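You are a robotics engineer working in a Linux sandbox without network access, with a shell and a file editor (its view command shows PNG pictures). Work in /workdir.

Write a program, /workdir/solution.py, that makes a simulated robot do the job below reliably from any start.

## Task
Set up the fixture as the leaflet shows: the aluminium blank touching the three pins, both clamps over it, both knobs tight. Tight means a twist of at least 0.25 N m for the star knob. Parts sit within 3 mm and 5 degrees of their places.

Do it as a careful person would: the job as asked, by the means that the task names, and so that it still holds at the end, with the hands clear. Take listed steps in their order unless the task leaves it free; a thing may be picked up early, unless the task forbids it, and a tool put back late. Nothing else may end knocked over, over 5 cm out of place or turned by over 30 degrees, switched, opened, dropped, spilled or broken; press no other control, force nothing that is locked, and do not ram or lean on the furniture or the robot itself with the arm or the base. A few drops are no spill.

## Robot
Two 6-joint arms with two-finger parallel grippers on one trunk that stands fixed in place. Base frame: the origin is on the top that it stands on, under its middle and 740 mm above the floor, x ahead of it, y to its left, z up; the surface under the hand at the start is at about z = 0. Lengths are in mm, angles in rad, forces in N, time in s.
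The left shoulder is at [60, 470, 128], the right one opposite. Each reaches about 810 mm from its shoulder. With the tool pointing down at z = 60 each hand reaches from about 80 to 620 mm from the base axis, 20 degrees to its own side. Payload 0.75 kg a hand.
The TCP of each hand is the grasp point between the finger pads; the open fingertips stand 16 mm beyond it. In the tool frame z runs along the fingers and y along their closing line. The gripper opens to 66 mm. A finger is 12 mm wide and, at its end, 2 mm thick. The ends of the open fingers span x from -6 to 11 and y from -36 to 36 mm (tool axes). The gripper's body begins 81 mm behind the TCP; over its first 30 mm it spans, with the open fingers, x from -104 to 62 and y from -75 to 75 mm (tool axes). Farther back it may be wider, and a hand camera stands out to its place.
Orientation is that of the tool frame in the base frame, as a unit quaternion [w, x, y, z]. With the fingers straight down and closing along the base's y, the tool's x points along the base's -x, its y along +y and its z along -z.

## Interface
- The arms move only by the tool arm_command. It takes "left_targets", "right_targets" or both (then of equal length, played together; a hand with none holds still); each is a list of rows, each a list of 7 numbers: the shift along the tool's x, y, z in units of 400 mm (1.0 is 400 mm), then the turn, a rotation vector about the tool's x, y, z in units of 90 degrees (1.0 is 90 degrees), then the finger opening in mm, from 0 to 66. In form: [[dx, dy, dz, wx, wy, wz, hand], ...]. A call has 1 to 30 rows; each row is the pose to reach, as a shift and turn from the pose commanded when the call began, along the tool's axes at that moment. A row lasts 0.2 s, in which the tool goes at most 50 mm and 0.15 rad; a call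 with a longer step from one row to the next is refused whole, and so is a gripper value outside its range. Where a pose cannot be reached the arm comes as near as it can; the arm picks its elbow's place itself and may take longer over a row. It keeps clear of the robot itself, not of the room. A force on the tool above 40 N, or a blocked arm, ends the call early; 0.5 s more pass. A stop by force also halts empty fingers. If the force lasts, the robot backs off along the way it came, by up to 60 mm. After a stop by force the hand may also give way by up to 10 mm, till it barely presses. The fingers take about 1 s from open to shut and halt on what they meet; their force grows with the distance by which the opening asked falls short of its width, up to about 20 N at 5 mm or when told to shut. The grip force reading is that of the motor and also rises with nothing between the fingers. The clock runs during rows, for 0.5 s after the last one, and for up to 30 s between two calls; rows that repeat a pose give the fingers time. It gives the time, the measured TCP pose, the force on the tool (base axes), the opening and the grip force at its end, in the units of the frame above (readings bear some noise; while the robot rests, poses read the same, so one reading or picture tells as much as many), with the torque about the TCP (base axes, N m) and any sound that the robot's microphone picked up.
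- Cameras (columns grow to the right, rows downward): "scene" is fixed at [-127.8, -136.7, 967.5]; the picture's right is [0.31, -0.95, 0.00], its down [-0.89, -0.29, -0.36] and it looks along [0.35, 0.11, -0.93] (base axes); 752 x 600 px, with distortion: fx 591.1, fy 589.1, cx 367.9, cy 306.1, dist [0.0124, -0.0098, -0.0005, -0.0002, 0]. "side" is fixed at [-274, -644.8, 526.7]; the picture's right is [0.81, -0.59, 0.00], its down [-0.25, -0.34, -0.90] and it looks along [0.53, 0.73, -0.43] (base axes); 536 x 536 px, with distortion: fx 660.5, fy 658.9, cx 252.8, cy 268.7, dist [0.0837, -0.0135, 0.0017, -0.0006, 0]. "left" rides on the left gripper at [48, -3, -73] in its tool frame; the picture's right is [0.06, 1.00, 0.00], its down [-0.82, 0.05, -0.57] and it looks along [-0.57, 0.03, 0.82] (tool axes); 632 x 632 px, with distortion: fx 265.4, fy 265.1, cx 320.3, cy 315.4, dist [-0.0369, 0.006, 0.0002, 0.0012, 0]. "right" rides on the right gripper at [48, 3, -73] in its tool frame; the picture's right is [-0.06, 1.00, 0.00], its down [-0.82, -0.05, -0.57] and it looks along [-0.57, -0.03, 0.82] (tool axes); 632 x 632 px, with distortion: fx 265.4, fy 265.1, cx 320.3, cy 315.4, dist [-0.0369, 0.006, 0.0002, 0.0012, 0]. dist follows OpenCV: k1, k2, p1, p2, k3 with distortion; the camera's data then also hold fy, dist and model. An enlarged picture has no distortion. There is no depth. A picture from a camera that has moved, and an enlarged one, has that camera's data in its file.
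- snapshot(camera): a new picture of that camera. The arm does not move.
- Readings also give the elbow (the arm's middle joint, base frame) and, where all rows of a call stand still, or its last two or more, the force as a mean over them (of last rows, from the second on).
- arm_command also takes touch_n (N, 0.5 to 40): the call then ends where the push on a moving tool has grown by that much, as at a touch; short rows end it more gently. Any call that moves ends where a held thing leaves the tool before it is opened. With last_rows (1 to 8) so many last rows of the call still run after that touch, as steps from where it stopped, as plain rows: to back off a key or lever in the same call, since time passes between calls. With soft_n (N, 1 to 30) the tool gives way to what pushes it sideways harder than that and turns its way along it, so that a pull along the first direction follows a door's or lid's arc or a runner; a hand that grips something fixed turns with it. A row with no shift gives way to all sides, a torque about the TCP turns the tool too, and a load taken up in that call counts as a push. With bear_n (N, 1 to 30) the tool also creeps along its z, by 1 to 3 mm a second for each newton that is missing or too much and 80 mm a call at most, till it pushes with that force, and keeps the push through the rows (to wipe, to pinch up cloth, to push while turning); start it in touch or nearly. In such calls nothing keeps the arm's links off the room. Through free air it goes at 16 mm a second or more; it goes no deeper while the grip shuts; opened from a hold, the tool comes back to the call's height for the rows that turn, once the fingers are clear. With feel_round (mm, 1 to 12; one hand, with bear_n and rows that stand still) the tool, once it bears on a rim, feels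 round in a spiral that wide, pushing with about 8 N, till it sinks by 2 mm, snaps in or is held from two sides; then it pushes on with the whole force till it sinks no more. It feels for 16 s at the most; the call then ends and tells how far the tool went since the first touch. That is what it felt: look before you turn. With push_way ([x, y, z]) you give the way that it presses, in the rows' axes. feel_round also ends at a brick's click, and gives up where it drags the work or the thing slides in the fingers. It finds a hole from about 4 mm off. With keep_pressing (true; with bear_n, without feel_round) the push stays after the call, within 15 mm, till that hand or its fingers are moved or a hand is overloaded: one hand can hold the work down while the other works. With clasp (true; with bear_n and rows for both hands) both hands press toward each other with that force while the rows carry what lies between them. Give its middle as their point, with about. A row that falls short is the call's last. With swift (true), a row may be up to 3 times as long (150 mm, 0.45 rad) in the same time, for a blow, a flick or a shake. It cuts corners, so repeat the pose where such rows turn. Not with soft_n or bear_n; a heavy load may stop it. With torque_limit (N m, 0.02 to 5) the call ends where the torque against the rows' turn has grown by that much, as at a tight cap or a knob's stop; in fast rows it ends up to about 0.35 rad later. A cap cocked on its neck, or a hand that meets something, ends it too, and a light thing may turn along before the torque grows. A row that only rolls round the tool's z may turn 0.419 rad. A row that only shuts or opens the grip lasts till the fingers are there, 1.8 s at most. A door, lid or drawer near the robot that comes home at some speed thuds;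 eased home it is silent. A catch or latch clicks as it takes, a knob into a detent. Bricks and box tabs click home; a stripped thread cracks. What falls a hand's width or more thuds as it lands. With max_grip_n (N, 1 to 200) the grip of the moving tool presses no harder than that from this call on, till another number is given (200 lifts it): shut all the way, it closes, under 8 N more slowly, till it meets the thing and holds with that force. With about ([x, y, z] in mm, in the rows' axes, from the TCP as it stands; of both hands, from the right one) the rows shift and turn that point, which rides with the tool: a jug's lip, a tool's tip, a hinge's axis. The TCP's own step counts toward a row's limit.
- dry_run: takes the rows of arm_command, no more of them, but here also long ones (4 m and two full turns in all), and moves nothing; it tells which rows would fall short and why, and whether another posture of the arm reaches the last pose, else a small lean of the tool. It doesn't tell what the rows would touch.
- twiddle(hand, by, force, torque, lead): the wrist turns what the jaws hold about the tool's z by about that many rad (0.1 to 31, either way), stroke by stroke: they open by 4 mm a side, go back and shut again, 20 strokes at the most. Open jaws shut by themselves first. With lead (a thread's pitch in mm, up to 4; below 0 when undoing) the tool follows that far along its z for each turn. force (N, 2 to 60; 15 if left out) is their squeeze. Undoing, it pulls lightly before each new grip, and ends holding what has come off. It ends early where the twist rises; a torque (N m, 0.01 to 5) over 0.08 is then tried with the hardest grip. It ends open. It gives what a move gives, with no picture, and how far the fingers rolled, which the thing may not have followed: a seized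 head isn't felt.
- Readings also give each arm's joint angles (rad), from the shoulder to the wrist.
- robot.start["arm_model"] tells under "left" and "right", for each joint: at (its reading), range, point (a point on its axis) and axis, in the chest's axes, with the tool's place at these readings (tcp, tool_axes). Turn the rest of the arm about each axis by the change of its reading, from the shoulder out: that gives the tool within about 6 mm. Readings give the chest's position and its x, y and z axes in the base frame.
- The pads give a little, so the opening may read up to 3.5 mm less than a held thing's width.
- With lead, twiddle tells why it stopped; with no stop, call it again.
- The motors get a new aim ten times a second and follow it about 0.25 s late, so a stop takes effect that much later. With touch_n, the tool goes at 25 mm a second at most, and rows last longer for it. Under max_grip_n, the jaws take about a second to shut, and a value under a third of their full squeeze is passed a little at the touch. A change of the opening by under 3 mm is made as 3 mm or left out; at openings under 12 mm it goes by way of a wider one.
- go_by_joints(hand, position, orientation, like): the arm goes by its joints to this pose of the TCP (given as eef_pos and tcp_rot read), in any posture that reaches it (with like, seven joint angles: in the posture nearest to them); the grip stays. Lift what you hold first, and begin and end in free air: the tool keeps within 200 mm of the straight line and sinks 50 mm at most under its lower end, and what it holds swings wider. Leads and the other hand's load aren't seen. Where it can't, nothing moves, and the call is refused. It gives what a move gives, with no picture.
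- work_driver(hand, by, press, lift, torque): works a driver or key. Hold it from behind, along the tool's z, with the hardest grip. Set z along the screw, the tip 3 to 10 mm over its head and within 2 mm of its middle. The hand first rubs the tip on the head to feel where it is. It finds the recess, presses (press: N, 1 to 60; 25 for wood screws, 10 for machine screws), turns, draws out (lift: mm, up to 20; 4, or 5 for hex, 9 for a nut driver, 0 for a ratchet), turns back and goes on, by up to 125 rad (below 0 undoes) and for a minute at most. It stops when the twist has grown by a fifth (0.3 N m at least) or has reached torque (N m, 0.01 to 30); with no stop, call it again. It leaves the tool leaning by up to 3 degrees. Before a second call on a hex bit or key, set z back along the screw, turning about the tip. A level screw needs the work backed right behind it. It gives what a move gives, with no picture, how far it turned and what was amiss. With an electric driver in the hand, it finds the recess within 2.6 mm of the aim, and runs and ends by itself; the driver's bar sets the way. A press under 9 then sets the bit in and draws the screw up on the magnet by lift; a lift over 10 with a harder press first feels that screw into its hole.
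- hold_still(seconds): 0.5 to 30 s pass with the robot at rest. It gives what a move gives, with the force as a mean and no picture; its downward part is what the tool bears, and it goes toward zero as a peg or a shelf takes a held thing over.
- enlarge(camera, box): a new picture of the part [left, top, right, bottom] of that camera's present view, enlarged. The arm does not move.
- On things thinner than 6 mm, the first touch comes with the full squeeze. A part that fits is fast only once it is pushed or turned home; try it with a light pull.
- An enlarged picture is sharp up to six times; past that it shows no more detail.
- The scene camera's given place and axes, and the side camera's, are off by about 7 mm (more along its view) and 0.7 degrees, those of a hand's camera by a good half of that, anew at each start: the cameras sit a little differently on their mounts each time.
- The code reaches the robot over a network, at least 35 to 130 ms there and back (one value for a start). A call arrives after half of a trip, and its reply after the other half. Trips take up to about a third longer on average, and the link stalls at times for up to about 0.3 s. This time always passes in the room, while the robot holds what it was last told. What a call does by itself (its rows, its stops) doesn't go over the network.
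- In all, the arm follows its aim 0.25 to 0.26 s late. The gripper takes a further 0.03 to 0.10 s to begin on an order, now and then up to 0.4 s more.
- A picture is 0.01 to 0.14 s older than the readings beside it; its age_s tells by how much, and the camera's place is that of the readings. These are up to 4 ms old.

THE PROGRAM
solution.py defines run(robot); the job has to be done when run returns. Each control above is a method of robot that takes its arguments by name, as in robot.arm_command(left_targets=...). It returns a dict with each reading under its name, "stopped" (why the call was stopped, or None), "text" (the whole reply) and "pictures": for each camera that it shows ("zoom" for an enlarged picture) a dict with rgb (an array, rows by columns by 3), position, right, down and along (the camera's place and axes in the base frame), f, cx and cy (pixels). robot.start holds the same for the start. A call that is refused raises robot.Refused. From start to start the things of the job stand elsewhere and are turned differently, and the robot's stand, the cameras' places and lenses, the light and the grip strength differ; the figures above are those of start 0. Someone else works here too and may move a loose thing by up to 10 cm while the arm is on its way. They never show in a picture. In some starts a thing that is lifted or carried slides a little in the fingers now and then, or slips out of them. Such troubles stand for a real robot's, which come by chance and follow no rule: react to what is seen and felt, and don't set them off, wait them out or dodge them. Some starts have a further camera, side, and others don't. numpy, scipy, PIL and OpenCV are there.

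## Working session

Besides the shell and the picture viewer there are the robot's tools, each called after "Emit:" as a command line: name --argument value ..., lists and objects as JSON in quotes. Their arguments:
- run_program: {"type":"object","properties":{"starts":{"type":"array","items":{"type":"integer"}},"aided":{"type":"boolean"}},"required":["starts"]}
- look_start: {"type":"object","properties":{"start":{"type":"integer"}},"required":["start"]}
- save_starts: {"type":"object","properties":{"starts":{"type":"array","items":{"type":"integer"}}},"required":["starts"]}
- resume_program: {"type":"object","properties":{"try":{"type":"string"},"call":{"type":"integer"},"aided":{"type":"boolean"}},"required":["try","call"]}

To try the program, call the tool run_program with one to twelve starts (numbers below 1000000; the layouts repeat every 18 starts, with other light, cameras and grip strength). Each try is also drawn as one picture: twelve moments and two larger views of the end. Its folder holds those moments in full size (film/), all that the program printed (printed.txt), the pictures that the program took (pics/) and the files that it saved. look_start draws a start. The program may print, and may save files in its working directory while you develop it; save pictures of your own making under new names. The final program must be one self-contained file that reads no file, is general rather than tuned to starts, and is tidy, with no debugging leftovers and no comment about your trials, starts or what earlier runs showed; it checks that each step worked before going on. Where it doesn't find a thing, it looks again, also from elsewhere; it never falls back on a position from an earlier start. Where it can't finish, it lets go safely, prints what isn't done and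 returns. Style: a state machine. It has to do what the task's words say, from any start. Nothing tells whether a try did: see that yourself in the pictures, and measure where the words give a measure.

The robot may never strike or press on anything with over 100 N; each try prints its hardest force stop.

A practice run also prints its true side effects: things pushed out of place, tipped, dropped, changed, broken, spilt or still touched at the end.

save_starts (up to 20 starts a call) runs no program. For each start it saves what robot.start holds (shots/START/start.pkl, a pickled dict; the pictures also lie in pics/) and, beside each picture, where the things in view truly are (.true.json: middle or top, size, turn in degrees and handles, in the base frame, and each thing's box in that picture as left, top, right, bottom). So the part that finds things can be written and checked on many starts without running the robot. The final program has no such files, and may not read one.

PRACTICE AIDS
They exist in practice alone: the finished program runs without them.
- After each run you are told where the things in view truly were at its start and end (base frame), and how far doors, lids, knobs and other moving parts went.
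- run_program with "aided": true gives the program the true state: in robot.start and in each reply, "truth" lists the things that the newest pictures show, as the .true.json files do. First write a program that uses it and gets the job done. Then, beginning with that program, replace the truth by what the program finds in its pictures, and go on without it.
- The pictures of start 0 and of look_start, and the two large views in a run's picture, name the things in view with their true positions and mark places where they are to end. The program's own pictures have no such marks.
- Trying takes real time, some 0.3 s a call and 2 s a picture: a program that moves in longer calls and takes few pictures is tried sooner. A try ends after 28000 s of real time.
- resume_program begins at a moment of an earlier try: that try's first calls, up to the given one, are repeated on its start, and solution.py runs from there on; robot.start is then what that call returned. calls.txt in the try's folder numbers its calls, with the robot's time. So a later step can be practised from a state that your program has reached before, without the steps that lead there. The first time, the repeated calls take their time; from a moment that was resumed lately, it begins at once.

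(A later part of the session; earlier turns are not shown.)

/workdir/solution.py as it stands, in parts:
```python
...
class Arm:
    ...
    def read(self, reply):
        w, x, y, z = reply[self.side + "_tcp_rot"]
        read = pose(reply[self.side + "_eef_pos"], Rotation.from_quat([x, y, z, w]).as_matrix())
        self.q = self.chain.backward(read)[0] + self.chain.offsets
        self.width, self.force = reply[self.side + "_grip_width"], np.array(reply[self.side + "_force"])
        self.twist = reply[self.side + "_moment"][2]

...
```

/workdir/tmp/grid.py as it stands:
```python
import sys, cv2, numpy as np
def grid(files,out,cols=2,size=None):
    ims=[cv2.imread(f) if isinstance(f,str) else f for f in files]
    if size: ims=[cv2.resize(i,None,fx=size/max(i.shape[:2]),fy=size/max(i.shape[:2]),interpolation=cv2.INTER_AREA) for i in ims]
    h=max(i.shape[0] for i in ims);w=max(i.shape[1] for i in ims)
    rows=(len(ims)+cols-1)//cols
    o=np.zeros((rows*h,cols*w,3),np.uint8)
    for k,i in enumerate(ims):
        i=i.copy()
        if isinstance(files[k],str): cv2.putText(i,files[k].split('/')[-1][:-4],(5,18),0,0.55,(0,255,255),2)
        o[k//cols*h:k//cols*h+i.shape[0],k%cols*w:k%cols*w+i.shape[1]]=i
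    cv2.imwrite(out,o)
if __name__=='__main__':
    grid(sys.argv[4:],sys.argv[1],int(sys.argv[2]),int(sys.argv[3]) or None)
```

```bash
cd /workdir && cat dev/drops.py dev/trace.py dev/brief.py | cut -c1-200; for d in runs/022*; do echo $d $(cat $d/printed.txt | head -3); done
```

```text
# ---- development only: lets parts fall during the carry, to practise the recovery
DROP_P=0.45; DROPPED=set(); CARRY=[False]; RNG=[None]
_travel=Job.travel
def _travel2(self,goal):
    if RNG[0] is None: RNG[0]=np.random.default_rng(int(np.asarray(self.robot.start['pictures']['left']['rgb']).sum())%100000)
    key=self.step
    CARRY[0]=self.held is not None and key not in DROPPED
    if CARRY[0]: DROPPED.add(key); CARRY[0]=RNG[0].random()<DROP_P
    try: return _travel(self,goal)
    finally: CARRY[0]=False
Job.travel=_travel2
_send=Arm.send
def _send2(self,commands,**o):
    if not CARRY[0] or len(commands)<10: return _send(self,commands,**o)
    CARRY[0]=False; k=int(RNG[0].integers(1,max(2,min(len(commands)-6,22)*3//4)))
    kw=self.rows(commands[:k+4]); rows=kw[self.side+'_targets']
    for r in rows[-3:]: r[6]=min(66,self.width+8)
    self.read(self.robot.arm_command(**kw)); self.grip(0)
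    P('!! DROPPED at',self.chain.forward(commands[k+1])[:3,3],'row',k,'of',len(commands))
    raise Stopped('dropped on purpose')
Arm.send=_send2
# ---- development tracing
import pickle, time as _time, traceback as _tb
np.set_printoptions(precision=1,suppress=True,linewidth=200)
LOG=[]; REPLAY=None; KEEP=True
def P(*a):
    with open('out.txt','a') as f: print('[%d]'%(len(LOG)-1),*a,file=f)
def deg(s): s=np.array(s,float); s[3:]/=DEG; return s
def _pack(r):
    if not r.get('pictures'): return r
    return {**r,'pictures':{k:{**p,'rgb':cv2.imencode('.png',np.asarray(p['rgb']))[1].tobytes()} for k,p in r['pictures'].items()}}
def _unpack(r):
    if not r.get('pictures'): return r
    return {**r,'pictures':{k:{**p,'rgb':cv2.imdecode(np.frombuffer(p['rgb'],np.uint8),1)} for k,p in r['pictures'].items()}}
class Rec:
    def __init__(s,r):
        s._r=r; s.Refused=r.Refused
        if not LOG: s.start=r.start; LOG.append(('start',{},_pack(s.start)))
    def __getattr__(s,n):
        def g(**kw):
            try: r=getattr(s._r,n)(**kw)
            except s.Refused as e: LOG.append(('refused',kw,{})); raise
            LOG.append((n,kw,_pack(r) if n=='snapshot' else {**r,'pictures':{}}))
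            if n=='snapshot':
                for p in r['pictures'].values(): p['_t']=len(LOG)-1
            if r.get('stopped'): P('STOPPED',r['stopped'][:110])
            if n=='dry_run' and 'fall short' in r['text']: P('dry',r['text'][:150].replace('\n',' '))
            if n=='arm_command' and 'out of reach' in r['text']: P('SHORT',r['text'][r['text'].index('out of reach'):][:160].replace('\n',' '))
            return r
        return g
import io, zlib
CHECKS=[]
class _Out(pickle.Pickler):
    def persistent_id(s,o):
        if isinstance(o,type) and globals().get(o.__name__) is o and o.__name__!='Rotation': return ('name',o.__name__)
        if isinstance(o,Rec): return ('robot',0)
        if isinstance(o,Kind): return ('name',NAMES[o].upper())
        if isinstance(o,Step): return ('step',STEPS.index(o))
        if isinstance(o,dict) and '_t' in o: return ('pic',o['_t'])
        if isinstance(o,np.ndarray) and o.dtype==np.float32 and o.size>1e5: return ('none',0)
class _In(pickle.Unpickler):
    def persistent_load(s,p):
        k,v=p
        if k=='pic': return {**list(_unpack(LOG[v][2])['pictures'].values())[0],'_t':v}
        return globals()[v] if k=='name' else s.robot if k=='robot' else STEPS[v] if k=='step' else None
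def checkpoint(job,name):
    f=io.BytesIO(); _Out(f).dump({**job.__dict__,'trouble':None}); CHECKS.append((len(LOG)-1,name,zlib.compress(f.getvalue(),1)))
def restore(robot,folder,call,name=None):
    LOG[:]=pickle.load(open('/workdir/runs/%s/log.pkl'%folder,'rb'))[:call+1]
    _,name,data=[c for c in pickle.load(open('/workdir/runs/%s/checks.pkl'%folder,'rb')) if c[0]==call and name in (None,c[1])][0]
    rec=Rec(robot); rec.start=_unpack(LOG[0][2]); job=Job(rec)
    u=_In(io.BytesIO(zlib.decompress(data))); u.robot=rec; job.__dict__.update(u.load())
    job.terrain.robot=Terrain(job.arms).robot
    if job.rig.plate is not None: job.terrain.build(job.fixture())
    def first(): del job.survey; return State[name.upper()]
    job.survey=first
    return job
NAMES={PIN:'pin',BLANK:'blank',CLAMP:'clamp',KNOB:'knob',PLATE:'plate'}
def note(view,items,name,zoom=1.3):
    im=(255*(view.rgb[:,:,::-1]/255)**0.75).astype(np.uint8)
    im=cv2.resize(im,None,fx=zoom,fy=zoom,interpolation=cv2.INTER_CUBIC)
    for k,T in items:
        for p in (view.project(carry(T,outline(view,k,T)[0]))+0.5)*zoom-0.5:
            if np.abs(p).max()<5000: cv2.circle(im,tuple(np.int32(p*16)),11,(0,255,0),-1,cv2.LINE_AA,4)
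    cv2.imwrite('n%04d_%s.jpg'%(len(LOG)-1,name),im[:int(im.shape[0]*0.7)])
def wrap_method(cls,name,after):
    f=getattr(cls,name)
    def g(self,*a,**k):
        n=len(LOG); r=f(self,*a,**k); after(self,r,len(LOG)-n,*a,**k); return r
    setattr(cls,name,g)
def _state(name):
    f=getattr(Job,name)
    def g(self):
        t=[l[2]['time_s'] for l in LOG[-30:] if 'time_s' in l[2]]
        P('==',name.upper(),self.step.name if self.step else '',self.arm.side,'t=%d'%(t[-1] if t else 0))
        checkpoint(self,name)
        try: return f(self)
        except Exception as e: P('!!',type(e).__name__,str(e)[:150]); raise
    setattr(Job,name,g)
for _s in State:
    if _s is not State.DONE: _state(_s.name.lower())
def _parts(self,r,n,shot,kind,near=None,within=None):
    P(' parts',NAMES[kind],[(f.rest,*np.round(f.place).astype(int).tolist(),round(float(f.score),2),f.floor) for f in r if f.score>0.4][:4])
    if near is not None: note(shot.view(),[(kind,f.pose) for f in r[:2]],'find')
    VIEWS.append(dict(call=len(LOG)-1,shot=_shot(shot),kind=NAMES[kind],near=near,within=within,plate=self.rig.plate,done={s.name:T for s,T in self.done.items()}))
VIEWS=[]
def _shot(shot): return dict(index=shot.picture['_t'],side=shot.arm.side,tool=shot.tool,mount=shot.arm.mount,width=shot.width)
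wrap_method(Job,'loose_parts',_parts)
_fit=fit; FITS=[]
def fit(view,kind,start,*a,**k):
    r=_fit(view,kind,start,*a,**k); FITS.append((view,kind,start,r)); del FITS[:-30]; return r
def _load(self,r,n,shot):
    view,kind,start,seen=[f for f in FITS if f[3].pose is self.held][-1]
    P(' load %.2f'%seen.score,deg(step_between(start,seen.pose)),'vs plan',deg(step_between(self.plan.grip.held,seen.pose)),'w',shot.width); note(view,[(kind,seen.pose)],'load')
wrap_method(Job,'sight_load',_load)
def _seated(self,r,n,shot,step,seat):
    view,kind,start,seen=max(FITS[-6:],key=lambda f:f[3].matched()) if step.kind is KNOB else FITS[-1]
    P(' seated',step.name,'%.2f'%seen.score,'share %.2f'%coloured_share(view,kind,seen.pose,is_red if kind is KNOB else kind.shade),deg(step_between(start,seen.pose)),'z %.1f'%(r[2,3] if r is not None
wrap_method(Job,'sight_seated',_seated)
_sp=Rig.see_plate
def _see_plate(self,arm,seen):
    P(' plate %.2f'%seen.score,seen.count,deg(step_between(self.plate,seen.pose)) if self.plate is not None else seen.pose[:3,3]); _sp(self,arm,seen)
Rig.see_plate=_see_plate
wrap_method(Job,'sight_plate',lambda self,r,n,*a:r is None and P(' no plate'))
wrap_method(Rig,'see_fingers',lambda self,r,n,*a:P(' fingers',r))
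wrap_method(Arm,'press',lambda self,r,n,goal,tip=PINCH,**k:P(' press',n,carry(self.tool,tip)-carry(goal,tip),'strain %.1f'%self.strain,'F',self.force))
wrap_method(Arm,'settle',lambda self,r,n,goal,tip=PINCH,within=0:P(' settle',n,carry(self.tool,tip)-carry(goal,tip)))
wrap_method(Arm,'roll',lambda self,r,n,angle,**k:P(' roll %.2f -> %.2f twist %.2f w %.1f'%(angle,self.q[5],self.twist,self.width),self.force))
def _plan(self,r,n,*a):
    global LASTFIND; LASTFIND=a[1]
    if r: P(' plan',r.arm.side,'direct' if r.direct else 'relay','w',r.grip.width,'o',r.opening,'c',r.grip.cost,'tilt %d'%(angle_between(r.goal[:3,2],-Z)/DEG),'at',r.goal[:3,3],'q',r.arm.chain.backwar
wrap_method(Planner,'grasp',_plan)
wrap_method(Planner,'route',lambda self,r,n,arm,goal,load:len(load) and P(' route',np.array([T[:3,3] for T in r[::2]]).round().astype(int).tolist()))
wrap_method(Planner,'put_down',lambda self,r,n,*a:P(' put down',None if r is None else (r[:3,3],r[2,:3])))
def _map(self,r,n):
    t=self.terrain; cv2.imwrite('map%04d.png'%len(LOG),np.dstack([np.clip(t.firm[2]+40,0,255),np.clip(t.loose[2]+40,0,255),np.clip(t.loose[2]+40,0,255)])[::-1,::-1].astype(np.uint8))
wrap_method(Job,'map_survey',_map)
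def run(robot):
    global JOB
    t0=_time.process_time()
    try: JOB=restore(robot,*REPLAY) if REPLAY else Job(Rec(robot)); JOB.run()
    except Exception: P(_tb.format_exc())
    P('cpu %.0f'%(_time.process_time()-t0)); pickle.dump(LOG,open('log.pkl','wb')); pickle.dump(VIEWS,open('views.pkl','wb')); pickle.dump(CHECKS,open('checks.pkl','wb'))
# python3 dev/brief.py RUNPREFIX : one paragraph per start
import sys,glob,re
for d in sorted(glob.glob('/workdir/runs/%s*'%sys.argv[1]),key=lambda d:int(re.findall(r'start(\d+)',d)[0])):
    L=open(d+'/out.txt').read().split('\n'); n=int(re.findall(r'start(\d+)',d)[0]); print('##',d.split('/')[-1],'layout',n%18,L[-2],'|',open(d+'/printed.txt').read().strip().replace('\n','; ')[:150])
    step=''; last=None; shown=0
    for l in L:
        m=re.match(r'\[(\d+)\] == (\w+) (.*) (left|right) t=',l)
        if m: step=m.group(3)
        if '!!' in l or 'SHORT' in l or ' dry ' in l or l.endswith(' False') and 'seated' in l or l.endswith(' None') or ' plan ' in l and 'relay' in l or 'Error' in l or (m and m.group(2)=='SURVEY' a
            if 'fingers' in l and '!!' not in l or 'put down' in l: continue
            key=re.sub(r'[\d.\-\[\] ]','',l)[:25]
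            if key!=last and shown<int(sys.argv[2] if len(sys.argv)>2 else 10): print('   ',step[:14],'|',re.sub(r'  +',' ',l)[:125]); shown+=1
            last=key
runs/022_start18
runs/022_start19
runs/022_start20
runs/022_start25
runs/022_start26
runs/022_start27
runs/022_start28
runs/022_start29
runs/022_start32
runs/022_start33
runs/022_start35
runs/022_start40
```

```bash
cd /workdir && awk -F'[][]' '$2>=296 && $2<=385' runs/022_start28/out.txt | cut -c1-190; ls runs/022_start28 | head -5; cat runs/022_start28/calls.txt | sed -n 315,348p | cut -c1-150
```

```text
[297] == VERIFY clamp on D3 right t=528
[298]  plate 0.60 358 [-0.4 -0.8  2.1 -0.6 -0.3 -0.2]
[298]  seated clamp on D3 0.85 share 0.93 [ 0.7 -0.  -2.6 -0.2  0.  -0. ] z -2.6 True
[298] == NEXT clamp on D3 right t=528
[298] == LOCATE clamp on B6 right t=528
[302]  parts clamp [('upright', 151, -237, 5, 0.9, 0.0)]
[302] == GRASP clamp on B6 right t=536
[304]  put down (array([ 410. , -264.5,   -4.5]), array([-0.3,  0. ,  0.9]))
[304]  plan right relay w 24 o 46 c 4 tilt 27 at [ 179.5 -223.    30.5] q [1.  0.2 2.1 0.2 1.3 0.4] effort 11.0
[307]  parts clamp [('upright', 151, -237, 7, 0.94, 0.0)]
[308]  settle 1 [ 0.4 -0.4 -1.1]
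[317]  press 9 [ 0.2 -0.1  0. ] strain 0.0 F [1.1 1.4 2.9]
[317]  settle 0 [ 0.2 -0.1  1. ]
[320]  load 1.00 [-0.3  0.3 -0.2 -0.3  0.2 -0.4] vs plan [-0.2  0.3 -0.1 -0.3  0.3 -0.4] w 23.8
[320] == RELAY clamp on B6 right t=563
[321]  put down (array([ 410. , -244.5,   -4.5]), array([-0.3,  0. ,  0.9]))
[321]  route [[178, -224, 88], [220, -225, 89], [262, -226, 92], [304, -227, 93], [347, -228, 92], [389, -229, 55], [410, -229, 58]]
[322] STOPPED stopped in row 4 (right hand): the held thing left the tool; the commanded pose is now the measured one
[322] !! Stopped stopped in row 4 (right hand): the held thing left the tool; the commanded pose is now the measured one
[322] == RECOVER clamp on B6 right t=567
[324] == NEXT clamp on B6 right t=570
[324] == LOCATE clamp on B6 right t=570
[328]  parts clamp [('upright', 149, -239, 6, 0.94, 0.0)]
[328] == GRASP clamp on B6 right t=576
[330]  put down (array([ 402.2, -246.6,   -4.5]), array([-0.3,  0. ,  0.9]))
[330]  plan right relay w 24 o 46 c 4 tilt 11 at [ 168.1 -228.7   34.8] q [ 1.1  0.   2.2  0.1  1.1 -2.6] effort 14.6
[334]  parts clamp [('upright', 149, -238, 6, 0.94, 0.0)]
[334]  settle 0 [-0.5  0.3  0. ]
[343]  press 9 [-0.1  0.5  0.2] strain 0.0 F [0.5 2.3 2.6]
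[343]  settle 0 [-0.1  0.5  1.2]
[345] STOPPED stopped in row 4 (right hand): the held thing left the tool; the commanded pose is now the measured one
[345] !! Stopped stopped in row 4 (right hand): the held thing left the tool; the commanded pose is now the measured one
[345] == RECOVER clamp on B6 right t=610
[347] == NEXT clamp on B6 right t=613
[347] == LOCATE clamp on B6 right t=613
[351]  parts clamp [('upright', 156, -238, 5, 0.93, 0.0)]
[351] == GRASP clamp on B6 right t=620
[352]  plan right direct w 24 o 46 c 0 tilt 18 at [ 155.6 -238.8   28.5] q [ 1.4 -0.2  2.6 -0.5  0.6  1.3] effort 25.2
[355]  parts clamp [('upright', 156, -238, 6, 0.96, 0.0)]
[356]  settle 1 [-0.8 -0.7 -0.1]
[366]  press 10 [-0.6  0.6 -0.3] strain 0.0 F [1.2 1.6 3.2]
[366]  settle 0 [-0.6  0.6  0.7]
[369]  load 0.95 [ 0.1  0.3 -0.9 -0.2  0.2 -0.2] vs plan [-0.7  0.3 -0.1 -0.2  0.  -0.2] w 23.5
[369] == SEAT clamp on B6 right t=655
[370]  route [[154, -243, 85], [172, -216, 83], [189, -189, 53], [206, -162, 51], [224, -135, 52], [241, -108, 54], [258, -81, 78], [276, -54, 93], [293, -27, 118], [311, 1, 119], [319, 14, 
[372]  route [[318, 18, 119], [319, 14, 99]]
[374]  load 1.00 [ 0.1 -0.4 -0.2  0.3 -0.1  0.4] vs plan [-0.6 -0.1 -0.3  0.1 -0.1  0.1] w 23.5
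[374]  plate 0.83 287 [ 1.1 -0.4  0.2  0.   0.3  0.1]
[378]  settle 4 [ 1.2 -0.5  0.2]
[379]  load 1.00 [-0.  -0.1 -0.   0.2  0.1  0. ] vs plan [-0.6 -0.2 -0.3  0.2  0.   0.2] w 23.5
[379]  plate 0.81 361 [ 0.4 -0.2 -0.3  0.2 -0.4 -0. ]
calls.txt
checks.pkl
film
film.png
log.pkl
315 556.1 s arm_command
316 557.8 s arm_command
317 559.5 s arm_command
318 561.4 s arm_command
319 563.1 s arm_command
320 563.4 s snapshot
321 564.1 s dry_run
322 567.2 s arm_command
323 568.9 s arm_command
324 570.5 s arm_command
325 572.9 s arm_command
326 573.4 s dry_run
327 576.4 s arm_command
328 576.8 s snapshot
329 578.5 s dry_run
330 579.1 s dry_run
331 580.9 s arm_command
332 588.1 s arm_command
333 589.3 s arm_command
334 589.7 s snapshot
335 592.4 s arm_command
336 594.0 s arm_command
337 595.7 s arm_command
338 597.4 s arm_command
339 599.0 s arm_command
340 600.8 s arm_command
341 602.5 s arm_command
342 604.2 s arm_command
343 605.8 s arm_command
344 607.7 s arm_command
345 610.0 s arm_command
346 611.6 s arm_command
347 613.7 s arm_command
348 616.2 s arm_command
```

```bash
cd /workdir && for f in runs/*/out.txt; do awk -v F=$f '/ plan /{p=$0} /== /{s=$0} /STOPPED.*held thing left/{print F, s, "|", substr(p,1,60), "|", substr($0,1,32)}' $f; done | cut -c1-190; ls runs | tr '\n' ' '
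```

```text
runs/006_start4/out.txt  |  | [48] STOPPED stopped in row 6 (l
runs/017_start13/out.txt [118] == SEAT pin in A4 left t=180 | [118]  load 1.00 [ 0.7 -1.  -1.7 -0.2  0.5  0.1] vs plan [-0 | [120] STOPPED stopped in row 9 (
runs/018_start14/out.txt [516] == GRASP pin in A2 right t=682 | [518]  plan right relay w 16 o 38 c 0 tilt 30 at [370.3 -82. | [538] STOPPED stopped in row 6 (
runs/020_start14/out.txt [432] == RELAY clamp on D3 right t=609 | [432]  load 0.88 [ 0.1  0.5  0.2 -0.  -0.  -0.4] vs plan [ 1 | [434] STOPPED stopped in row 7 (
runs/020_start7/out.txt [155] == SEAT pin in B1 left t=236 | [155]  load 0.93 [-0.1 -1.  -0.5  0.4 -0.5 -0.1] vs plan [ 0 | [157] STOPPED stopped in row 7 (
runs/021_start14/out.txt [88] == SEAT pin in A2 right t=149 | [88]  load 0.98 [-0.2 -0.9  0.4  0.   0.   0. ] vs plan [-0. | [90] STOPPED stopped in row 15 (
runs/021_start17/out.txt [62] == SEAT pin in A2 right t=113 | [62]  load 0.96 [ 0.  -0.3 -0.2 -0.   0.2 -0. ] vs plan [-0. | [64] STOPPED stopped in row 6 (r
runs/022_start28/out.txt [320] == RELAY clamp on B6 right t=563 | [320]  load 1.00 [-0.3  0.3 -0.2 -0.3  0.2 -0.4] vs plan [-0 | [322] STOPPED stopped in row 4 (
runs/022_start28/out.txt [328] == GRASP clamp on B6 right t=576 | [330]  plan right relay w 24 o 46 c 4 tilt 11 at [ 168.1 -22 | [345] STOPPED stopped in row 4 (
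002_start1 003_start0 004_start0 004_start1 004_start5 005_start0 006_start4 007_start12 007_start4 007_start7 008_start4 009_start22 010_start4 011_start22 012_start22 013_start22 016_start12 017_start12 017_start13 018_start13 018_start14 018_start16 018_start3 018_start6 018_start7 019_start14 019_start16 019_start2 019_start3 019_start5 019_start6 019_start7 019_start8 020_start14 020_start16 020_start3 020_start5 020_start6 020_start7 021_start0 021_start1 021_start14 021_start17 021_start2 021_start4 021_start7 021_start8 022_start18 022_start19 022_start20 022_start25 022_start26 022_start27 022_start28 022_start29 022_start32 022_start33 022_start35 022_start40 
```

```bash
cd /workdir && python3 - <<'E'
import pickle
L=pickle.load(open('runs/022_start28/log.pkl','rb'))
for i in list(range(317,324))+list(range(343,347))+list(range(366,369)):
    n,kw,r=L[i]
    if n=='arm_command': print(i,len(kw['right_targets']),r['right_eef_pos'],r['right_grip_width'],r['right_grasp_force'],r['right_force'],r['right_moment'],[l for l in r['text'].split('\n') if 'sound' in l or 'heard' in l])
E
python3 tmp/grid.py tmp/g.png 2 640 runs/022_start28/n0320_load.jpg runs/022_start28/n0334_find.jpg; awk -F'[][]' '$2>=310 && $2<=335' runs/022_start26/out.txt | grep -E 'plan|load|parts' | cut -c1-150
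```

```text
317 4 [178.7, -226.0, 32.9] 45.6 0.2 [1.1, 1.4, 2.9] [-0.1, -0.02, -0.06] []
318 3 [178.6, -226.2, 31.9] 23.8 23.0 [1.8, 3.0, 3.7] [-0.1, -0.05, -0.02] []
319 4 [177.2, -227.4, 49.3] 23.8 22.7 [-0.9, -0.9, -5.8] [0.15, -0.03, 0.05] []
322 28 [180.8, -227.3, 88.1] 0.0 17.1 [1.8, 2.4, -0.7] [-0.06, 0.04, 0.02] []
323 3 [180.9, -227.6, 88.1] 12.0 0.0 [0.5, -1.8, -1.2] [0.11, 0.0, -0.02] []
343 3 [167.9, -230.1, 36.2] 45.6 0.0 [0.5, 2.3, 2.6] [-0.1, -0.02, -0.05] []
344 3 [167.7, -230.6, 35.4] 23.8 23.3 [-0.6, -0.9, 3.0] [0.09, -0.04, -0.03] []
345 4 [167.2, -231.8, 53.9] 0.0 17.6 [1.3, 2.1, -1.1] [-0.03, 0.1, 0.03] []
346 3 [166.6, -232.5, 54.2] 12.0 0.1 [-0.8, -0.6, 0.1] [0.06, -0.09, -0.04] []
366 4 [155.7, -237.7, 30.2] 46.1 0.0 [1.2, 1.6, 3.2] [-0.09, 0.02, -0.02] []
367 3 [155.7, -238.9, 30.1] 23.5 22.9 [1.5, -0.5, 2.9] [0.06, -0.02, 0.04] []
368 4 [155.2, -242.4, 48.0] 23.5 22.9 [0.1, -0.5, -6.3] [0.06, -0.01, 0.05] []
[311]  parts clamp [('upright', 507, -270, 6, 0.92, 0.0)]
[313]  plan right relay w 24 o 46 c 4 tilt 3 at [ 491.4 -280.9   33.8] q [ 0.4  0.5  1.4 -0.   1.2 -0.2] effort 4.5
[316]  parts clamp [('upright', 507, -269, 6, 0.94, 0.0)]
[329]  load 1.00 [-0.2  0.   0.6  0.1 -0.6  0. ] vs plan [-0.4  0.   0.9  0.1 -0.5  0. ] w 23.8
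[332]  load 1.00 [ 0.8 -0.1  0.3  0.   1.9  0. ] vs plan [ 0.4 -0.   1.3  0.1  1.4  0. ] w 23.8
```

View /workdir/tmp/g.png

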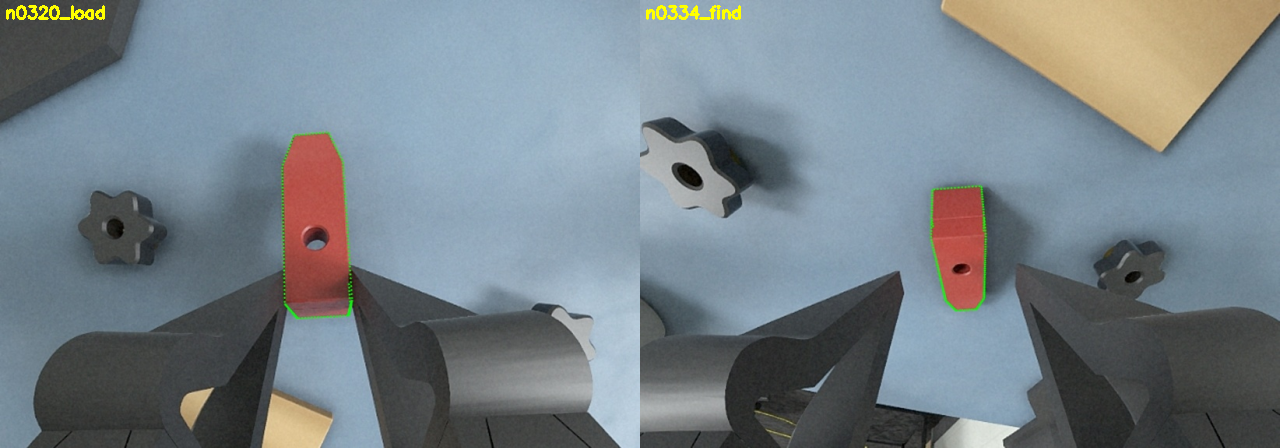

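Emit:
run_program --starts '[36,50,39,41,42,48,49,52,43,38,54,68]'

```text
start 36: the program did not end by itself; ended at 259 s after 172 calls; force stops 0; side effects: none; picture: runs/023_start36/film.png
truly, at the start (base frame, mm): fixture plate middle [238.0, 61.0, 32.0], turned -34.0 degrees; locating pin middle [200.0, 271.0, 19.0], turned 104.0 degrees; locating pin middle [485.0, 238.0, 19.0], turned 165.0 degrees; locating pin middle [440.0, 218.0, 19.0], turned 159.0 degrees; aluminium blank middle [423.0, 89.0, 10.0], turned -107.0 degrees; strap clamp middle [402.0, -211.0, 7.0], turned 86.0 degrees; strap clamp middle [128.0, -132.0, 7.0], turned -67.0 degrees; star knob middle [453.0, -90.0, 11.0], turned -30.0 degrees; star knob middle [320.0, -271.0, 11.0], turned 33.0 degrees; clamp rest middle [275.0, -145.0, 14.0], turned -90.0 degrees; pin rack middle [248.0, 260.0, 9.0], turned -90.0 degrees; fixture leaflet middle [608.0, 19.0, 133.0], turned -90.0 degrees; brass thumb nut middle [328.0, 480.0, 8.0], turned -90.0 degrees; flanged bush middle [248.0, 480.0, 11.0], turned -90.0 degrees
truly, at the end (base frame, mm): fixture plate middle [238.0, 61.0, 32.0], turned -34.0 degrees; locating pin middle [184.0, 115.0, 22.0], turned 112.0 degrees; locating pin middle [226.0, 123.0, 22.0], turned -85.0 degrees; locating pin middle [275.0, 90.0, 22.0], turned -103.0 degrees; aluminium blank middle [423.0, 89.0, 10.0], turned -107.0 degrees; strap clamp middle [402.0, -211.0, 7.0], turned 86.0 degrees; strap clamp middle [128.0, -132.0, 7.0], turned -67.0 degrees; star knob middle [453.0, -90.0, 11.0], turned -30.0 degrees; star knob middle [320.0, -271.0, 11.0], turned 33.0 degrees; pin rack middle [248.0, 260.0, 9.0], turned -90.0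 degrees; clamp rest middle [275.0, -145.0, 14.0], turned -90.0 degrees; flanged bush middle [248.0, 480.0, 11.0], turned -90.0 degrees; brass thumb nut middle [328.0, 480.0, 8.0], turned -90.0 degrees; fixture leaflet middle [608.0, 19.0, 133.0], turned -90.0 degrees

start 50: the simulator could not run this start; take another

start 39: the program ran to its end; ended at 1144 s after 655 calls; force stops 0; side effects: none; picture: runs/023_start39/film.png
truly, at the start (base frame, mm): fixture plate middle [243.0, -62.0, 32.0], turned -174.0 degrees; locating pin middle [297.0, 112.0, 19.0], turned -20.0 degrees; locating pin middle [192.0, 145.0, 19.0], turned -39.0 degrees; locating pin middle [309.0, 54.0, 19.0], turned -157.0 degrees; aluminium blank middle [397.0, 159.0, 10.0], turned 77.0 degrees; strap clamp middle [361.0, -275.0, 7.0], turned 68.0 degrees; strap clamp middle [154.0, -223.0, 12.0], turned 77.0 degrees; star knob middle [432.0, -95.0, 11.0], turned 104.0 degrees; star knob middle [441.0, -210.0, 11.0], turned -84.0 degrees; pin rack middle [248.0, 160.0, 9.0], turned -90.0 degrees; clamp rest middle [201.0, -233.0, 14.0], turned -116.0 degrees; fixture leaflet middle [591.0, -137.0, 133.0], turned -86.0 degrees; brass thumb nut middle [328.0, 380.0, 8.0], turned -90.0 degrees; brass thumb nut middle [338.0, 445.0, 8.0], turned -90.0 degrees; steel roller middle [268.0, 461.0, 20.0], turned -90.0 degrees; steel roller middle [228.0, 461.0, 20.0], turned -90.0 degrees
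truly, at the end (base frame, mm): fixture plate middle [243.0, -62.0, 32.0], turned -174.0 degrees; locating pin middle [233.0, -109.0, 22.0], turned -90.0 degrees; locating pin middle [319.0, -69.0, 22.0], turned -69.0 degrees; locating pin middle [292.0, -102.0, 22.0], turned 107.0 degrees; aluminium blank middle [257.0, -72.0, 26.0], turned -174.0 degrees; strap clamp middle [254.0, -27.0, 32.0], turned -174.0 degrees; strap clamp middle [181.0, -83.0, 32.0], turned -84.0 degrees; star knob middle [170.0, -85.0, 59.0], turned 21.0 degrees; star knob middle [253.0, -16.0, 59.0], turned 145.0 degrees; steel roller middle [268.0, 461.0, 20.0], turned -90.0 degrees; steel roller middle [268.0, 497.0, 20.0], turned -90.0 degrees; steel roller middle [228.0, 461.0, 20.0], turned -90.0 degrees; steel roller middle [228.0, 497.0, 20.0], turned -90.0 degrees; steel roller middle [268.0, 533.0, 20.0], turned -90.0 degrees; steel roller middle [228.0, 533.0, 20.0], turned -90.0 degrees; steel roller middle [268.0, 569.0, 20.0], turned -90.0 degrees

start 41: the program ran to its end; ended at 1254 s after 649 calls; force stops 0; side effects: none; picture: runs/023_start41/film.png
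truly, at the start (base frame, mm): fixture plate middle [223.0, -57.0, 32.0], turned -43.0 degrees; locating pin middle [250.0, 237.0, 19.0], turned -115.0 degrees; locating pin middle [259.0, 142.0, 19.0], turned 137.0 degrees; locating pin middle [279.0, 200.0, 19.0], turned 8.0 degrees; aluminium blank middle [365.0, 181.0, 10.0], turned -168.0 degrees; strap clamp middle [371.0, -401.0, 7.0], turned -2.0 degrees; strap clamp middle [149.0, -274.0, 11.0], turned -113.0 degrees; star knob middle [404.0, -187.0, 11.0], turned 103.0 degrees; star knob middle [357.0, -274.0, 11.0], turned 17.0 degrees; fixture leaflet middle [573.0, -18.0, 133.0], turned -93.0 degrees; pin rack middle [198.0, 160.0, 9.0], turned -90.0 degrees; clamp rest middle [225.0, -245.0, 14.0], turned -90.0 degrees; brass thumb nut middle [278.0, 380.0, 8.0], turned -90.0 degrees; flanged bush middle [198.0, 380.0, 11.0], turned -90.0 degrees; brass thumb nut middle [288.0, 445.0, 8.0], turned -90.0 degrees
truly, at the end (base frame, mm): fixture plate middle [223.0, -57.0, 32.0], turned -43.0 degrees; locating pin middle [178.0, 5.0, 22.0], turned 59.0 degrees; locating pin middle [265.0, -34.0, 22.0], turned 171.0 degrees; locating pin middle [221.0, 7.0, 22.0], turned 59.0 degrees; aluminium blank middle [221.0, -39.0, 26.0], turned -43.0 degrees; strap clamp middle [189.0, -71.0, 32.0], turned -42.0 degrees; strap clamp middle [281.0, -89.0, 32.0], turned 47.0 degrees; star knob middle [288.0, -97.0, 59.0], turned -51.0 degrees; star knob middle [182.0, -80.0, 59.0], turned 62.0 degrees; steel roller middle [218.0, 461.0, 20.0], turned -90.0 degrees; steel roller middle [218.0, 497.0, 20.0], turned -90.0 degrees; brass thumb nut middle [288.0, 445.0, 8.0], turned -90.0 degrees; brass thumb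 nut middle [288.0, 510.0, 8.0], turned -90.0 degrees; steel roller middle [218.0, 533.0, 20.0], turned -90.0 degrees; steel roller middle [178.0, 461.0, 20.0], turned -90.0 degrees; steel roller middle [178.0, 497.0, 20.0], turned -90.0 degrees

start 42: the simulator could not run this start; take another

start 48: the simulator could not run this start; take another

start 49: the program ran to its end; ended at 974 s after 570 calls; force stops 0; side effects: none; picture: runs/023_start49/film.png
truly, at the start (base frame, mm): fixture plate middle [288.0, -50.0, 32.0], turned -90.0 degrees; locating pin middle [164.0, 212.0, 19.0], turned 82.0 degrees; locating pin middle [422.0, 203.0, 19.0], turned -138.0 degrees; locating pin middle [403.0, 137.0, 19.0], turned 79.0 degrees; aluminium blank middle [318.0, 149.0, 10.0], turned -93.0 degrees; strap clamp middle [141.0, -80.0, 7.0], turned -161.0 degrees; strap clamp middle [450.0, -60.0, 7.0], turned -167.0 degrees; star knob middle [420.0, -367.0, 11.0], turned -49.0 degrees; star knob middle [372.0, -284.0, 11.0], turned -113.0 degrees; pin rack middle [248.0, 160.0, 9.0], turned -90.0 degrees; clamp rest middle [275.0, -245.0, 14.0], turned -90.0 degrees; brass thumb nut middle [328.0, 380.0, 8.0], turned -90.0 degrees; flanged bush middle [248.0, 380.0, 11.0], turned -90.0 degrees; fixture leaflet middle [605.0, -60.0, 133.0], turned -97.0 degrees; brass thumb nut middle [338.0, 445.0, 8.0], turned -90.0 degrees; steel roller middle [268.0, 461.0, 20.0], turned -90.0 degrees
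truly, at the end (base frame, mm): fixture plate middle [288.0, -50.0, 32.0], turned -90.0 degrees; locating pin middle [303.0, 25.0, 22.0], turned 151.0 degrees; locating pin middle [333.0, -65.0, 22.0], turned -94.0 degrees; locating pin middle [333.0, -5.0, 22.0], turned 168.0 degrees; aluminium blank middle [299.0, -37.0, 26.0], turned 90.0 degrees; strap clamp middle [303.0, -114.0, 32.0], turned 0.0 degrees; strap clamp middle [255.0, -35.0, 32.0], turned -90.0 degrees; star knob middle [243.0, -35.0, 59.0], turned 51.0 degrees; star knob middle [303.0, -125.0, 59.0], turned 171.0 degrees; steel roller middle [268.0, 461.0, 20.0], turned -90.0 degrees; steel roller middle [268.0, 497.0, 20.0], turned -90.0 degrees; steel roller middle [228.0, 461.0, 20.0], turned -90.0 degrees; steel roller middle [228.0, 497.0, 20.0], turned -90.0 degrees; steel roller middle [268.0, 533.0, 20.0], turned -90.0 degrees; steel roller middle [228.0, 533.0, 20.0], turned -90.0 degrees; steel roller middle [268.0, 569.0, 20.0], turned -90.0 degrees

start 52: the program ran to its end; ended at 1081 s after 581 calls; force stops 0; side effects: none; picture: runs/023_start52/film.png
truly, at the start (base frame, mm): fixture plate middle [288.0, 100.0, 32.0], turned -90.0 degrees; locating pin middle [494.0, 396.0, 19.0], turned -98.0 degrees; locating pin middle [217.0, 426.0, 19.0], turned 108.0 degrees; locating pin middle [120.0, 137.0, 19.0], turned 12.0 degrees; aluminium blank middle [380.0, 337.0, 10.0], turned -177.0 degrees; strap clamp middle [426.0, 157.0, 7.0], turned -166.0 degrees; strap clamp middle [322.0, -100.0, 15.0], turned -48.0 degrees; star knob middle [402.0, 5.0, 11.0], turned -174.0 degrees; star knob middle [130.0, -7.0, 11.0], turned -159.0 degrees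; brass thumb nut middle [328.0, 530.0, 8.0], turned -90.0 degrees; pin rack middle [248.0, 310.0, 9.0], turned -90.0 degrees; flanged bush middle [248.0, 530.0, 11.0], turned -90.0 degrees; brass thumb nut middle [338.0, 595.0, 8.0], turned -90.0 degrees; steel roller middle [268.0, 611.0, 20.0], turned -90.0 degrees; steel roller middle [228.0, 611.0, 20.0], turned -90.0 degrees; clamp rest middle [332.0, -121.0, 14.0], turned -112.0 degrees
truly, at the end (base frame, mm): fixture plate middle [288.0, 100.0, 32.0], turned -90.0 degrees; locating pin middle [333.0, 145.0, 22.0], turned -11.0 degrees; locating pin middle [333.0, 85.0, 22.0], turned -53.0 degrees; locating pin middle [303.0, 175.0, 22.0], turned 101.0 degrees; aluminium blank middle [299.0, 113.0, 26.0], turned 90.0 degrees; strap clamp middle [255.0, 115.0, 32.0], turned -90.0 degrees; strap clamp middle [303.0, 35.0, 32.0], turned 0.0 degrees; star knob middle [303.0, 25.0, 59.0], turned -137.0 degrees; star knob middle [243.0, 115.0, 59.0], turned 44.0 degrees; flanged bush middle [248.0, 530.0, 11.0], turned -90.0 degrees; brass thumb nut middle [328.0, 530.0, 8.0], turned -90.0 degrees; steel roller middle [268.0, 611.0, 20.0], turned -90.0 degrees; steel roller middle [228.0, 611.0, 20.0], turned -90.0 degrees; brass thumb nut middle [338.0, 595.0, 8.0], turned -90.0 degrees; steel roller middle [268.0, 647.0, 20.0], turned -90.0 degrees; steel roller middle [228.0, 647.0, 20.0], turned -90.0 degrees

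start 43: the program ran to its end; ended at 1467 s after 799 calls; force stops 0; side effects: none; picture: runs/023_start43/film.png
truly, at the start (base frame, mm): fixture plate middle [363.0, 76.0, 32.0], turned 170.0 degrees; locating pin middle [190.0, 314.0, 19.0], turned -108.0 degrees; locating pin middle [433.0, 224.0, 19.0], turned -82.0 degrees; locating pin middle [421.0, 274.0, 19.0], turned 108.0 degrees; aluminium blank middle [338.0, 290.0, 10.0], turned -63.0 degrees; strap clamp middle [135.0, 129.0, 7.0], turned 174.0 degrees; strap clamp middle [346.0, -177.0, 12.0], turned -89.0 degrees; star knob middle [323.0, -211.0, 11.0], turned -179.0 degrees; star knob middle [369.0, -268.0, 11.0], turned -158.0 degrees; pin rack middle [248.0, 260.0, 9.0], turned -90.0 degrees; clamp rest middle [362.0, -109.0, 14.0], turned -75.0 degrees; brass thumb nut middle [328.0, 480.0, 8.0], turned -90.0 degrees; flanged bush middle [248.0, 480.0, 11.0], turned -90.0 degrees; fixture leaflet middle [623.0, -2.0, 133.0], turned -92.0 degrees; brass thumb nut middle [338.0, 545.0, 8.0], turned -90.0 degrees; steel roller middle [268.0, 561.0, 20.0], turned -90.0 degrees
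truly, at the end (base frame, mm): fixture plate middle [363.0, 76.0, 32.0], turned 169.0 degrees; locating pin middle [434.0, 48.0, 22.0], turned -102.0 degrees; locating pin middle [340.0, 34.0, 22.0], turned -179.0 degrees; locating pin middle [399.0, 23.0, 22.0], turned 1.0 degrees; aluminium blank middle [374.0, 62.0, 26.0], turned -11.0 degrees; strap clamp middle [383.0, 107.0, 32.0], turned 170.0 degrees; strap clamp middle [297.0, 72.0, 32.0], turned -101.0 degrees; star knob middle [286.0, 75.0, 59.0], turned 32.0 degrees; star knob middle [386.0, 118.0, 59.0], turned 41.0 degrees; flanged bush middle [248.0, 480.0, 11.0], turned -90.0 degrees; brass thumb nut middle [328.0, 480.0, 8.0], turned -90.0 degrees; steel roller middle [268.0, 561.0, 20.0], turned -90.0 degrees; steel roller middle [228.0, 561.0, 20.0], turned -90.0 degrees; brass thumb nut middle [338.0, 545.0, 8.0], turned -90.0 degrees; steel roller middle [268.0, 597.0, 20.0], turned -90.0 degrees; steel roller middle [228.0, 597.0, 20.0], turned -90.0 degrees

start 38: the program ran to its end; ended at 1243 s after 681 calls; force stops 0; side effects: none; picture: runs/023_start38/film.png
truly, at the start (base frame, mm): fixture plate middle [370.0, -39.0, 32.0], turned 104.0 degrees; locating pin middle [172.0, 156.0, 19.0], turned 101.0 degrees; locating pin middle [132.0, 25.0, 19.0], turned -175.0 degrees; locating pin middle [118.0, 244.0, 19.0], turned 41.0 degrees; aluminium blank middle [341.0, 185.0, 10.0], turned 76.0 degrees; strap clamp middle [122.0, -92.0, 7.0], turned -177.0 degrees; strap clamp middle [87.0, -173.0, 7.0], turned 68.0 degrees; star knob middle [221.0, -49.0, 11.0], turned -100.0 degrees; star knob middle [405.0, -383.0, 11.0], turned 38.0 degrees; pin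 rack middle [248.0, 160.0, 9.0], turned -90.0 degrees; clamp rest middle [275.0, -245.0, 14.0], turned -90.0 degrees; fixture leaflet middle [601.0, 30.0, 133.0], turned -96.0 degrees; brass thumb nut middle [328.0, 380.0, 8.0], turned -90.0 degrees; flanged bush middle [248.0, 380.0, 11.0], turned -90.0 degrees; brass thumb nut middle [338.0, 445.0, 8.0], turned -90.0 degrees
truly, at the end (base frame, mm): fixture plate middle [370.0, -39.0, 32.0], turned 104.0 degrees; locating pin middle [374.0, -116.0, 22.0], turned -22.0 degrees; locating pin middle [337.0, -94.0, 22.0], turned 102.0 degrees; locating pin middle [322.0, -36.0, 22.0], turned -64.0 degrees; aluminium blank middle [362.0, -55.0, 26.0], turned 104.0 degrees; strap clamp middle [406.0, -46.0, 32.0], turned 104.0 degrees; strap clamp middle [339.0, 19.0, 32.0], turned -166.0 degrees; star knob middle [337.0, 30.0, 59.0], turned 25.0 degrees; star knob middle [417.0, -43.0, 59.0], turned 94.0 degrees; steel roller middle [268.0, 461.0, 20.0], turned -90.0 degrees; steel roller middle [268.0, 497.0, 20.0], turned -90.0 degrees; steel roller middle [228.0, 461.0, 20.0], turned -90.0 degrees; steel roller middle [228.0, 497.0, 20.0], turned -90.0 degrees; steel roller middle [268.0, 533.0, 20.0], turned -90.0 degrees; steel roller middle [228.0, 533.0, 20.0], turned -90.0 degrees; brass thumb nut middle [338.0, 445.0, 8.0], turned -90.0 degrees

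start 54: the simulator could not run this start; take another

start 68: the program ran to its end; ended at 1161 s after 638 calls; force stops 0; side effects: none; picture: runs/023_start68/film.png
truly, at the start (base frame, mm): fixture plate middle [207.0, -54.0, 32.0], turned 79.0 degrees; locating pin middle [185.0, 179.0, 19.0], turned -155.0 degrees; locating pin middle [76.0, -49.0, 19.0], turned -167.0 degrees; locating pin middle [466.0, 49.0, 19.0], turned -106.0 degrees; aluminium blank middle [104.0, 235.0, 10.0], turned 92.0 degrees; strap clamp middle [330.0, -350.0, 7.0], turned 170.0 degrees; strap clamp middle [416.0, -436.0, 7.0], turned -171.0 degrees; star knob middle [394.0, 17.0, 11.0], turned -18.0 degrees; star knob middle [466.0, -281.0, 11.0], turned 93.0 degrees; pin rack middle [248.0, 160.0, 9.0], turned -90.0 degrees; clamp rest middle [363.0, -262.0, 14.0], turned -99.0 degrees; fixture leaflet middle [590.0, -4.0, 133.0], turned -91.0 degrees; flanged bush middle [248.0, 380.0, 11.0], turned -90.0 degrees; brass thumb nut middle [328.0, 380.0, 8.0], turned -90.0 degrees
truly, at the end (base frame, mm): fixture plate middle [207.0, -54.0, 32.0], turned 79.0 degrees; locating pin middle [178.0, -125.0, 22.0], turned 109.0 degrees; locating pin middle [154.0, -90.0, 22.0], turned 6.0 degrees; locating pin middle [165.0, -31.0, 22.0], turned -77.0 degrees; aluminium blank middle [193.0, -65.0, 26.0], turned 79.0 degrees; strap clamp middle [204.0, 11.0, 32.0], turned 169.0 degrees; strap clamp middle [238.0, -74.0, 32.0], turned 79.0 degrees; star knob middle [248.0, -77.0, 59.0], turned -173.0 degrees; star knob middle [206.0, 22.0, 59.0], turned 70.0 degrees; steel roller middle [268.0, 461.0, 20.0], turned -90.0 degrees; steel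 roller middle [268.0, 497.0, 20.0], turned -90.0 degrees; steel roller middle [228.0, 461.0, 20.0], turned -90.0 degrees; steel roller middle [228.0, 497.0, 20.0], turned -90.0 degrees; steel roller middle [268.0, 533.0, 20.0], turned -90.0 degrees; steel roller middle [228.0, 533.0, 20.0], turned -90.0 degrees; steel roller middle [268.0, 569.0, 20.0], turned -90.0 degrees
```

```bash
cd /workdir; for s in 36 50 42 48 54; do echo "## $s"; ls runs/023_start$s | grep -v '^n0' | tr '\n' ' '; tail -n 2 runs/023_start$s/out.txt | cut -c1-150; tail -n 5 runs/023_start$s/printed.txt; tail -n 1 runs/023_start$s/calls.txt; stat -c %y runs/023_start$s/out.txt; done; dmesg 2>/dev/null | tail -5; cat /sys/fs/cgroup/memory.events /sys/fs/cgroup/memory.max /sys/fs/cgroup/memory.peak 2>/dev/null; free -m; df -h /workdir /tmp | cat; du -sh runs tmp shots
```

```text
## 36
calls.txt film film.png map0019.png map0029.png map0040.png out.txt pics printed.txt solution.py [172]  parts blank []
[172]  parts blank [('upright', 426, 88, 20, 0.71, 0.0)]
172 258.7 s snapshot
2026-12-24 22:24:29.160605043 +0000
## 50
map0019.png map0029.png map0041.png out.txt pics printed.txt solution.py [240]  put down (array([330., 240.,   0.]), array([0., 0., 1.]))
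[240]  plan left relay w 16 o 38 c 0 tilt 45 at [120.2  50.3  21.6] q [ 1.3  0.2  2.3 -1.8  0.4  2.2] effort 5.8
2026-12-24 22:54:45.688523465 +0000
## 42
map0019.png map0028.png map0038.png out.txt pics printed.txt solution.py [205]  press 4 [-0.4  1.1 -1.1] strain 1.6 F [-3.3  7.7 -2.7]
[210]  press 5 [-0.   0.2 -0.5] strain 0.0 F [ 0.1 -1.2  3.3]
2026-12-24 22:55:33.128521334 +0000
## 48
map0019.png map0029.png map0041.png out.txt pics printed.txt solution.py [263]  load 0.93 [ 0.  -0.1  0.4  0.1 -0.2  0.4] vs plan [-0.  -0.1  0.4  0.1 -0.2  0.4] w 51.7
[263] == SEAT blank against the pins left t=536
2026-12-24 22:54:38.956523767 +0000
## 54
map0019.png map0056.png map0084.png map0094.png map0105.png out.txt pics printed.txt solution.py [223]  press 9 [-0.1 -0.   0.1] strain 0.0 F [0.6 0.7 1.9]
[223]  settle 0 [-0.1 -0.   1.1]
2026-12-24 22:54:58.964522868 +0000
               total        used        free      shared  buff/cache   available
Mem:            3984         357        3251          13         610        3627
Swap:              0           0           0
Filesystem      Size  Used Avail Use% Mounted on
/dev/vda        252G  7.9G   74G  10% /
/dev/vda        252G  7.9G   74G  10% /
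5.4G	runs
726M	tmp
346M	shotstail: cannot open 'runs/023_start50/calls.txt' for reading: No such file or directory
tail: cannot open 'runs/023_start42/calls.txt' for reading: No such file or directory
tail: cannot open 'runs/023_start48/calls.txt' for reading: No such file or directory
tail: cannot open 'runs/023_start54/calls.txt' for reading: No such file or directory
```

```bash
cd /workdir && cat dev/build.sh; cat > dev/replay.py <<'E'
# python3 dev/replay.py RUN [program] : feeds a program the logged replies, checks that it asks the same, tells its memory
import sys,pickle,resource,time,numpy as np,cv2
L=pickle.load(open('/workdir/runs/%s/log.pkl'%sys.argv[1],'rb'))
def un(r):
    if not r.get('pictures'): return r
    return {**r,'pictures':{k:{**p,'rgb':cv2.imdecode(np.frombuffer(p['rgb'],np.uint8),1)} for k,p in r['pictures'].items()}}
def rss(): return resource.getrusage(resource.RUSAGE_SELF).ru_maxrss//1024
class Diverged(BaseException): pass
class R:
    class Refused(Exception): pass
    i=0; worst=0; peak=0
    start=un(L[0][2])
    def __getattr__(s,n):
        def g(**kw):
            s.i+=1; name,k,r=L[s.i]
            if name=='refused': raise s.Refused()
            if name!=n or set(k)!=set(kw): raise Diverged('%d %s %s'%(s.i,name,n))
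            for key in k:
                if key.endswith('targets'):
                    if len(k[key])!=len(kw[key]): raise Diverged('%d rows'%s.i)
                    s.worst=max(s.worst,np.abs(np.array(k[key])-kw[key])[:,:3].max()*400)
            if '-v' in sys.argv and rss()>s.peak+8: s.peak=rss(); print(s.i,n,s.peak)
            return un(r)
        return g
print('log',rss()); G={'__name__':'solution'}
exec(compile(open(sys.argv[2] if len(sys.argv)>2 else '/workdir/solution.py').read(),'solution.py','exec'),G); print('loaded',rss())
r=R(); t=time.process_time()
try: G['run'](r)
except Diverged as e: print('diverged',e)
print('calls',r.i,'of',len(L)-1,'worst %.3f mm'%r.worst,'peak',rss(),'cpu %.0f'%(time.process_time()-t))
E
cp solution.py tmp/traced.py; cat src/*.py > tmp/clean.py; mkdir -p tmp/w; cd tmp/w; (python3 ../../dev/replay.py 023_start49 ../traced.py | sed 's/^/T /' &) ; python3 ../../dev/replay.py 023_start49 ../clean.py -v; sleep 20
```

```text
#!/bin/bash
cd /workdir; (for f in src/*.py "$@"; do cat $f; echo; echo; done) > solution.py
T log 90
T loaded 136
T calls 570 of 570 worst 0.000 mm peak 444 cpu 53
log 90
loaded 135
1 arm_command 177
4 arm_command 230
8 arm_command 240
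22 dry_run 249
calls 570 of 570 worst 0.000 mm peak 249 cpu 54
```

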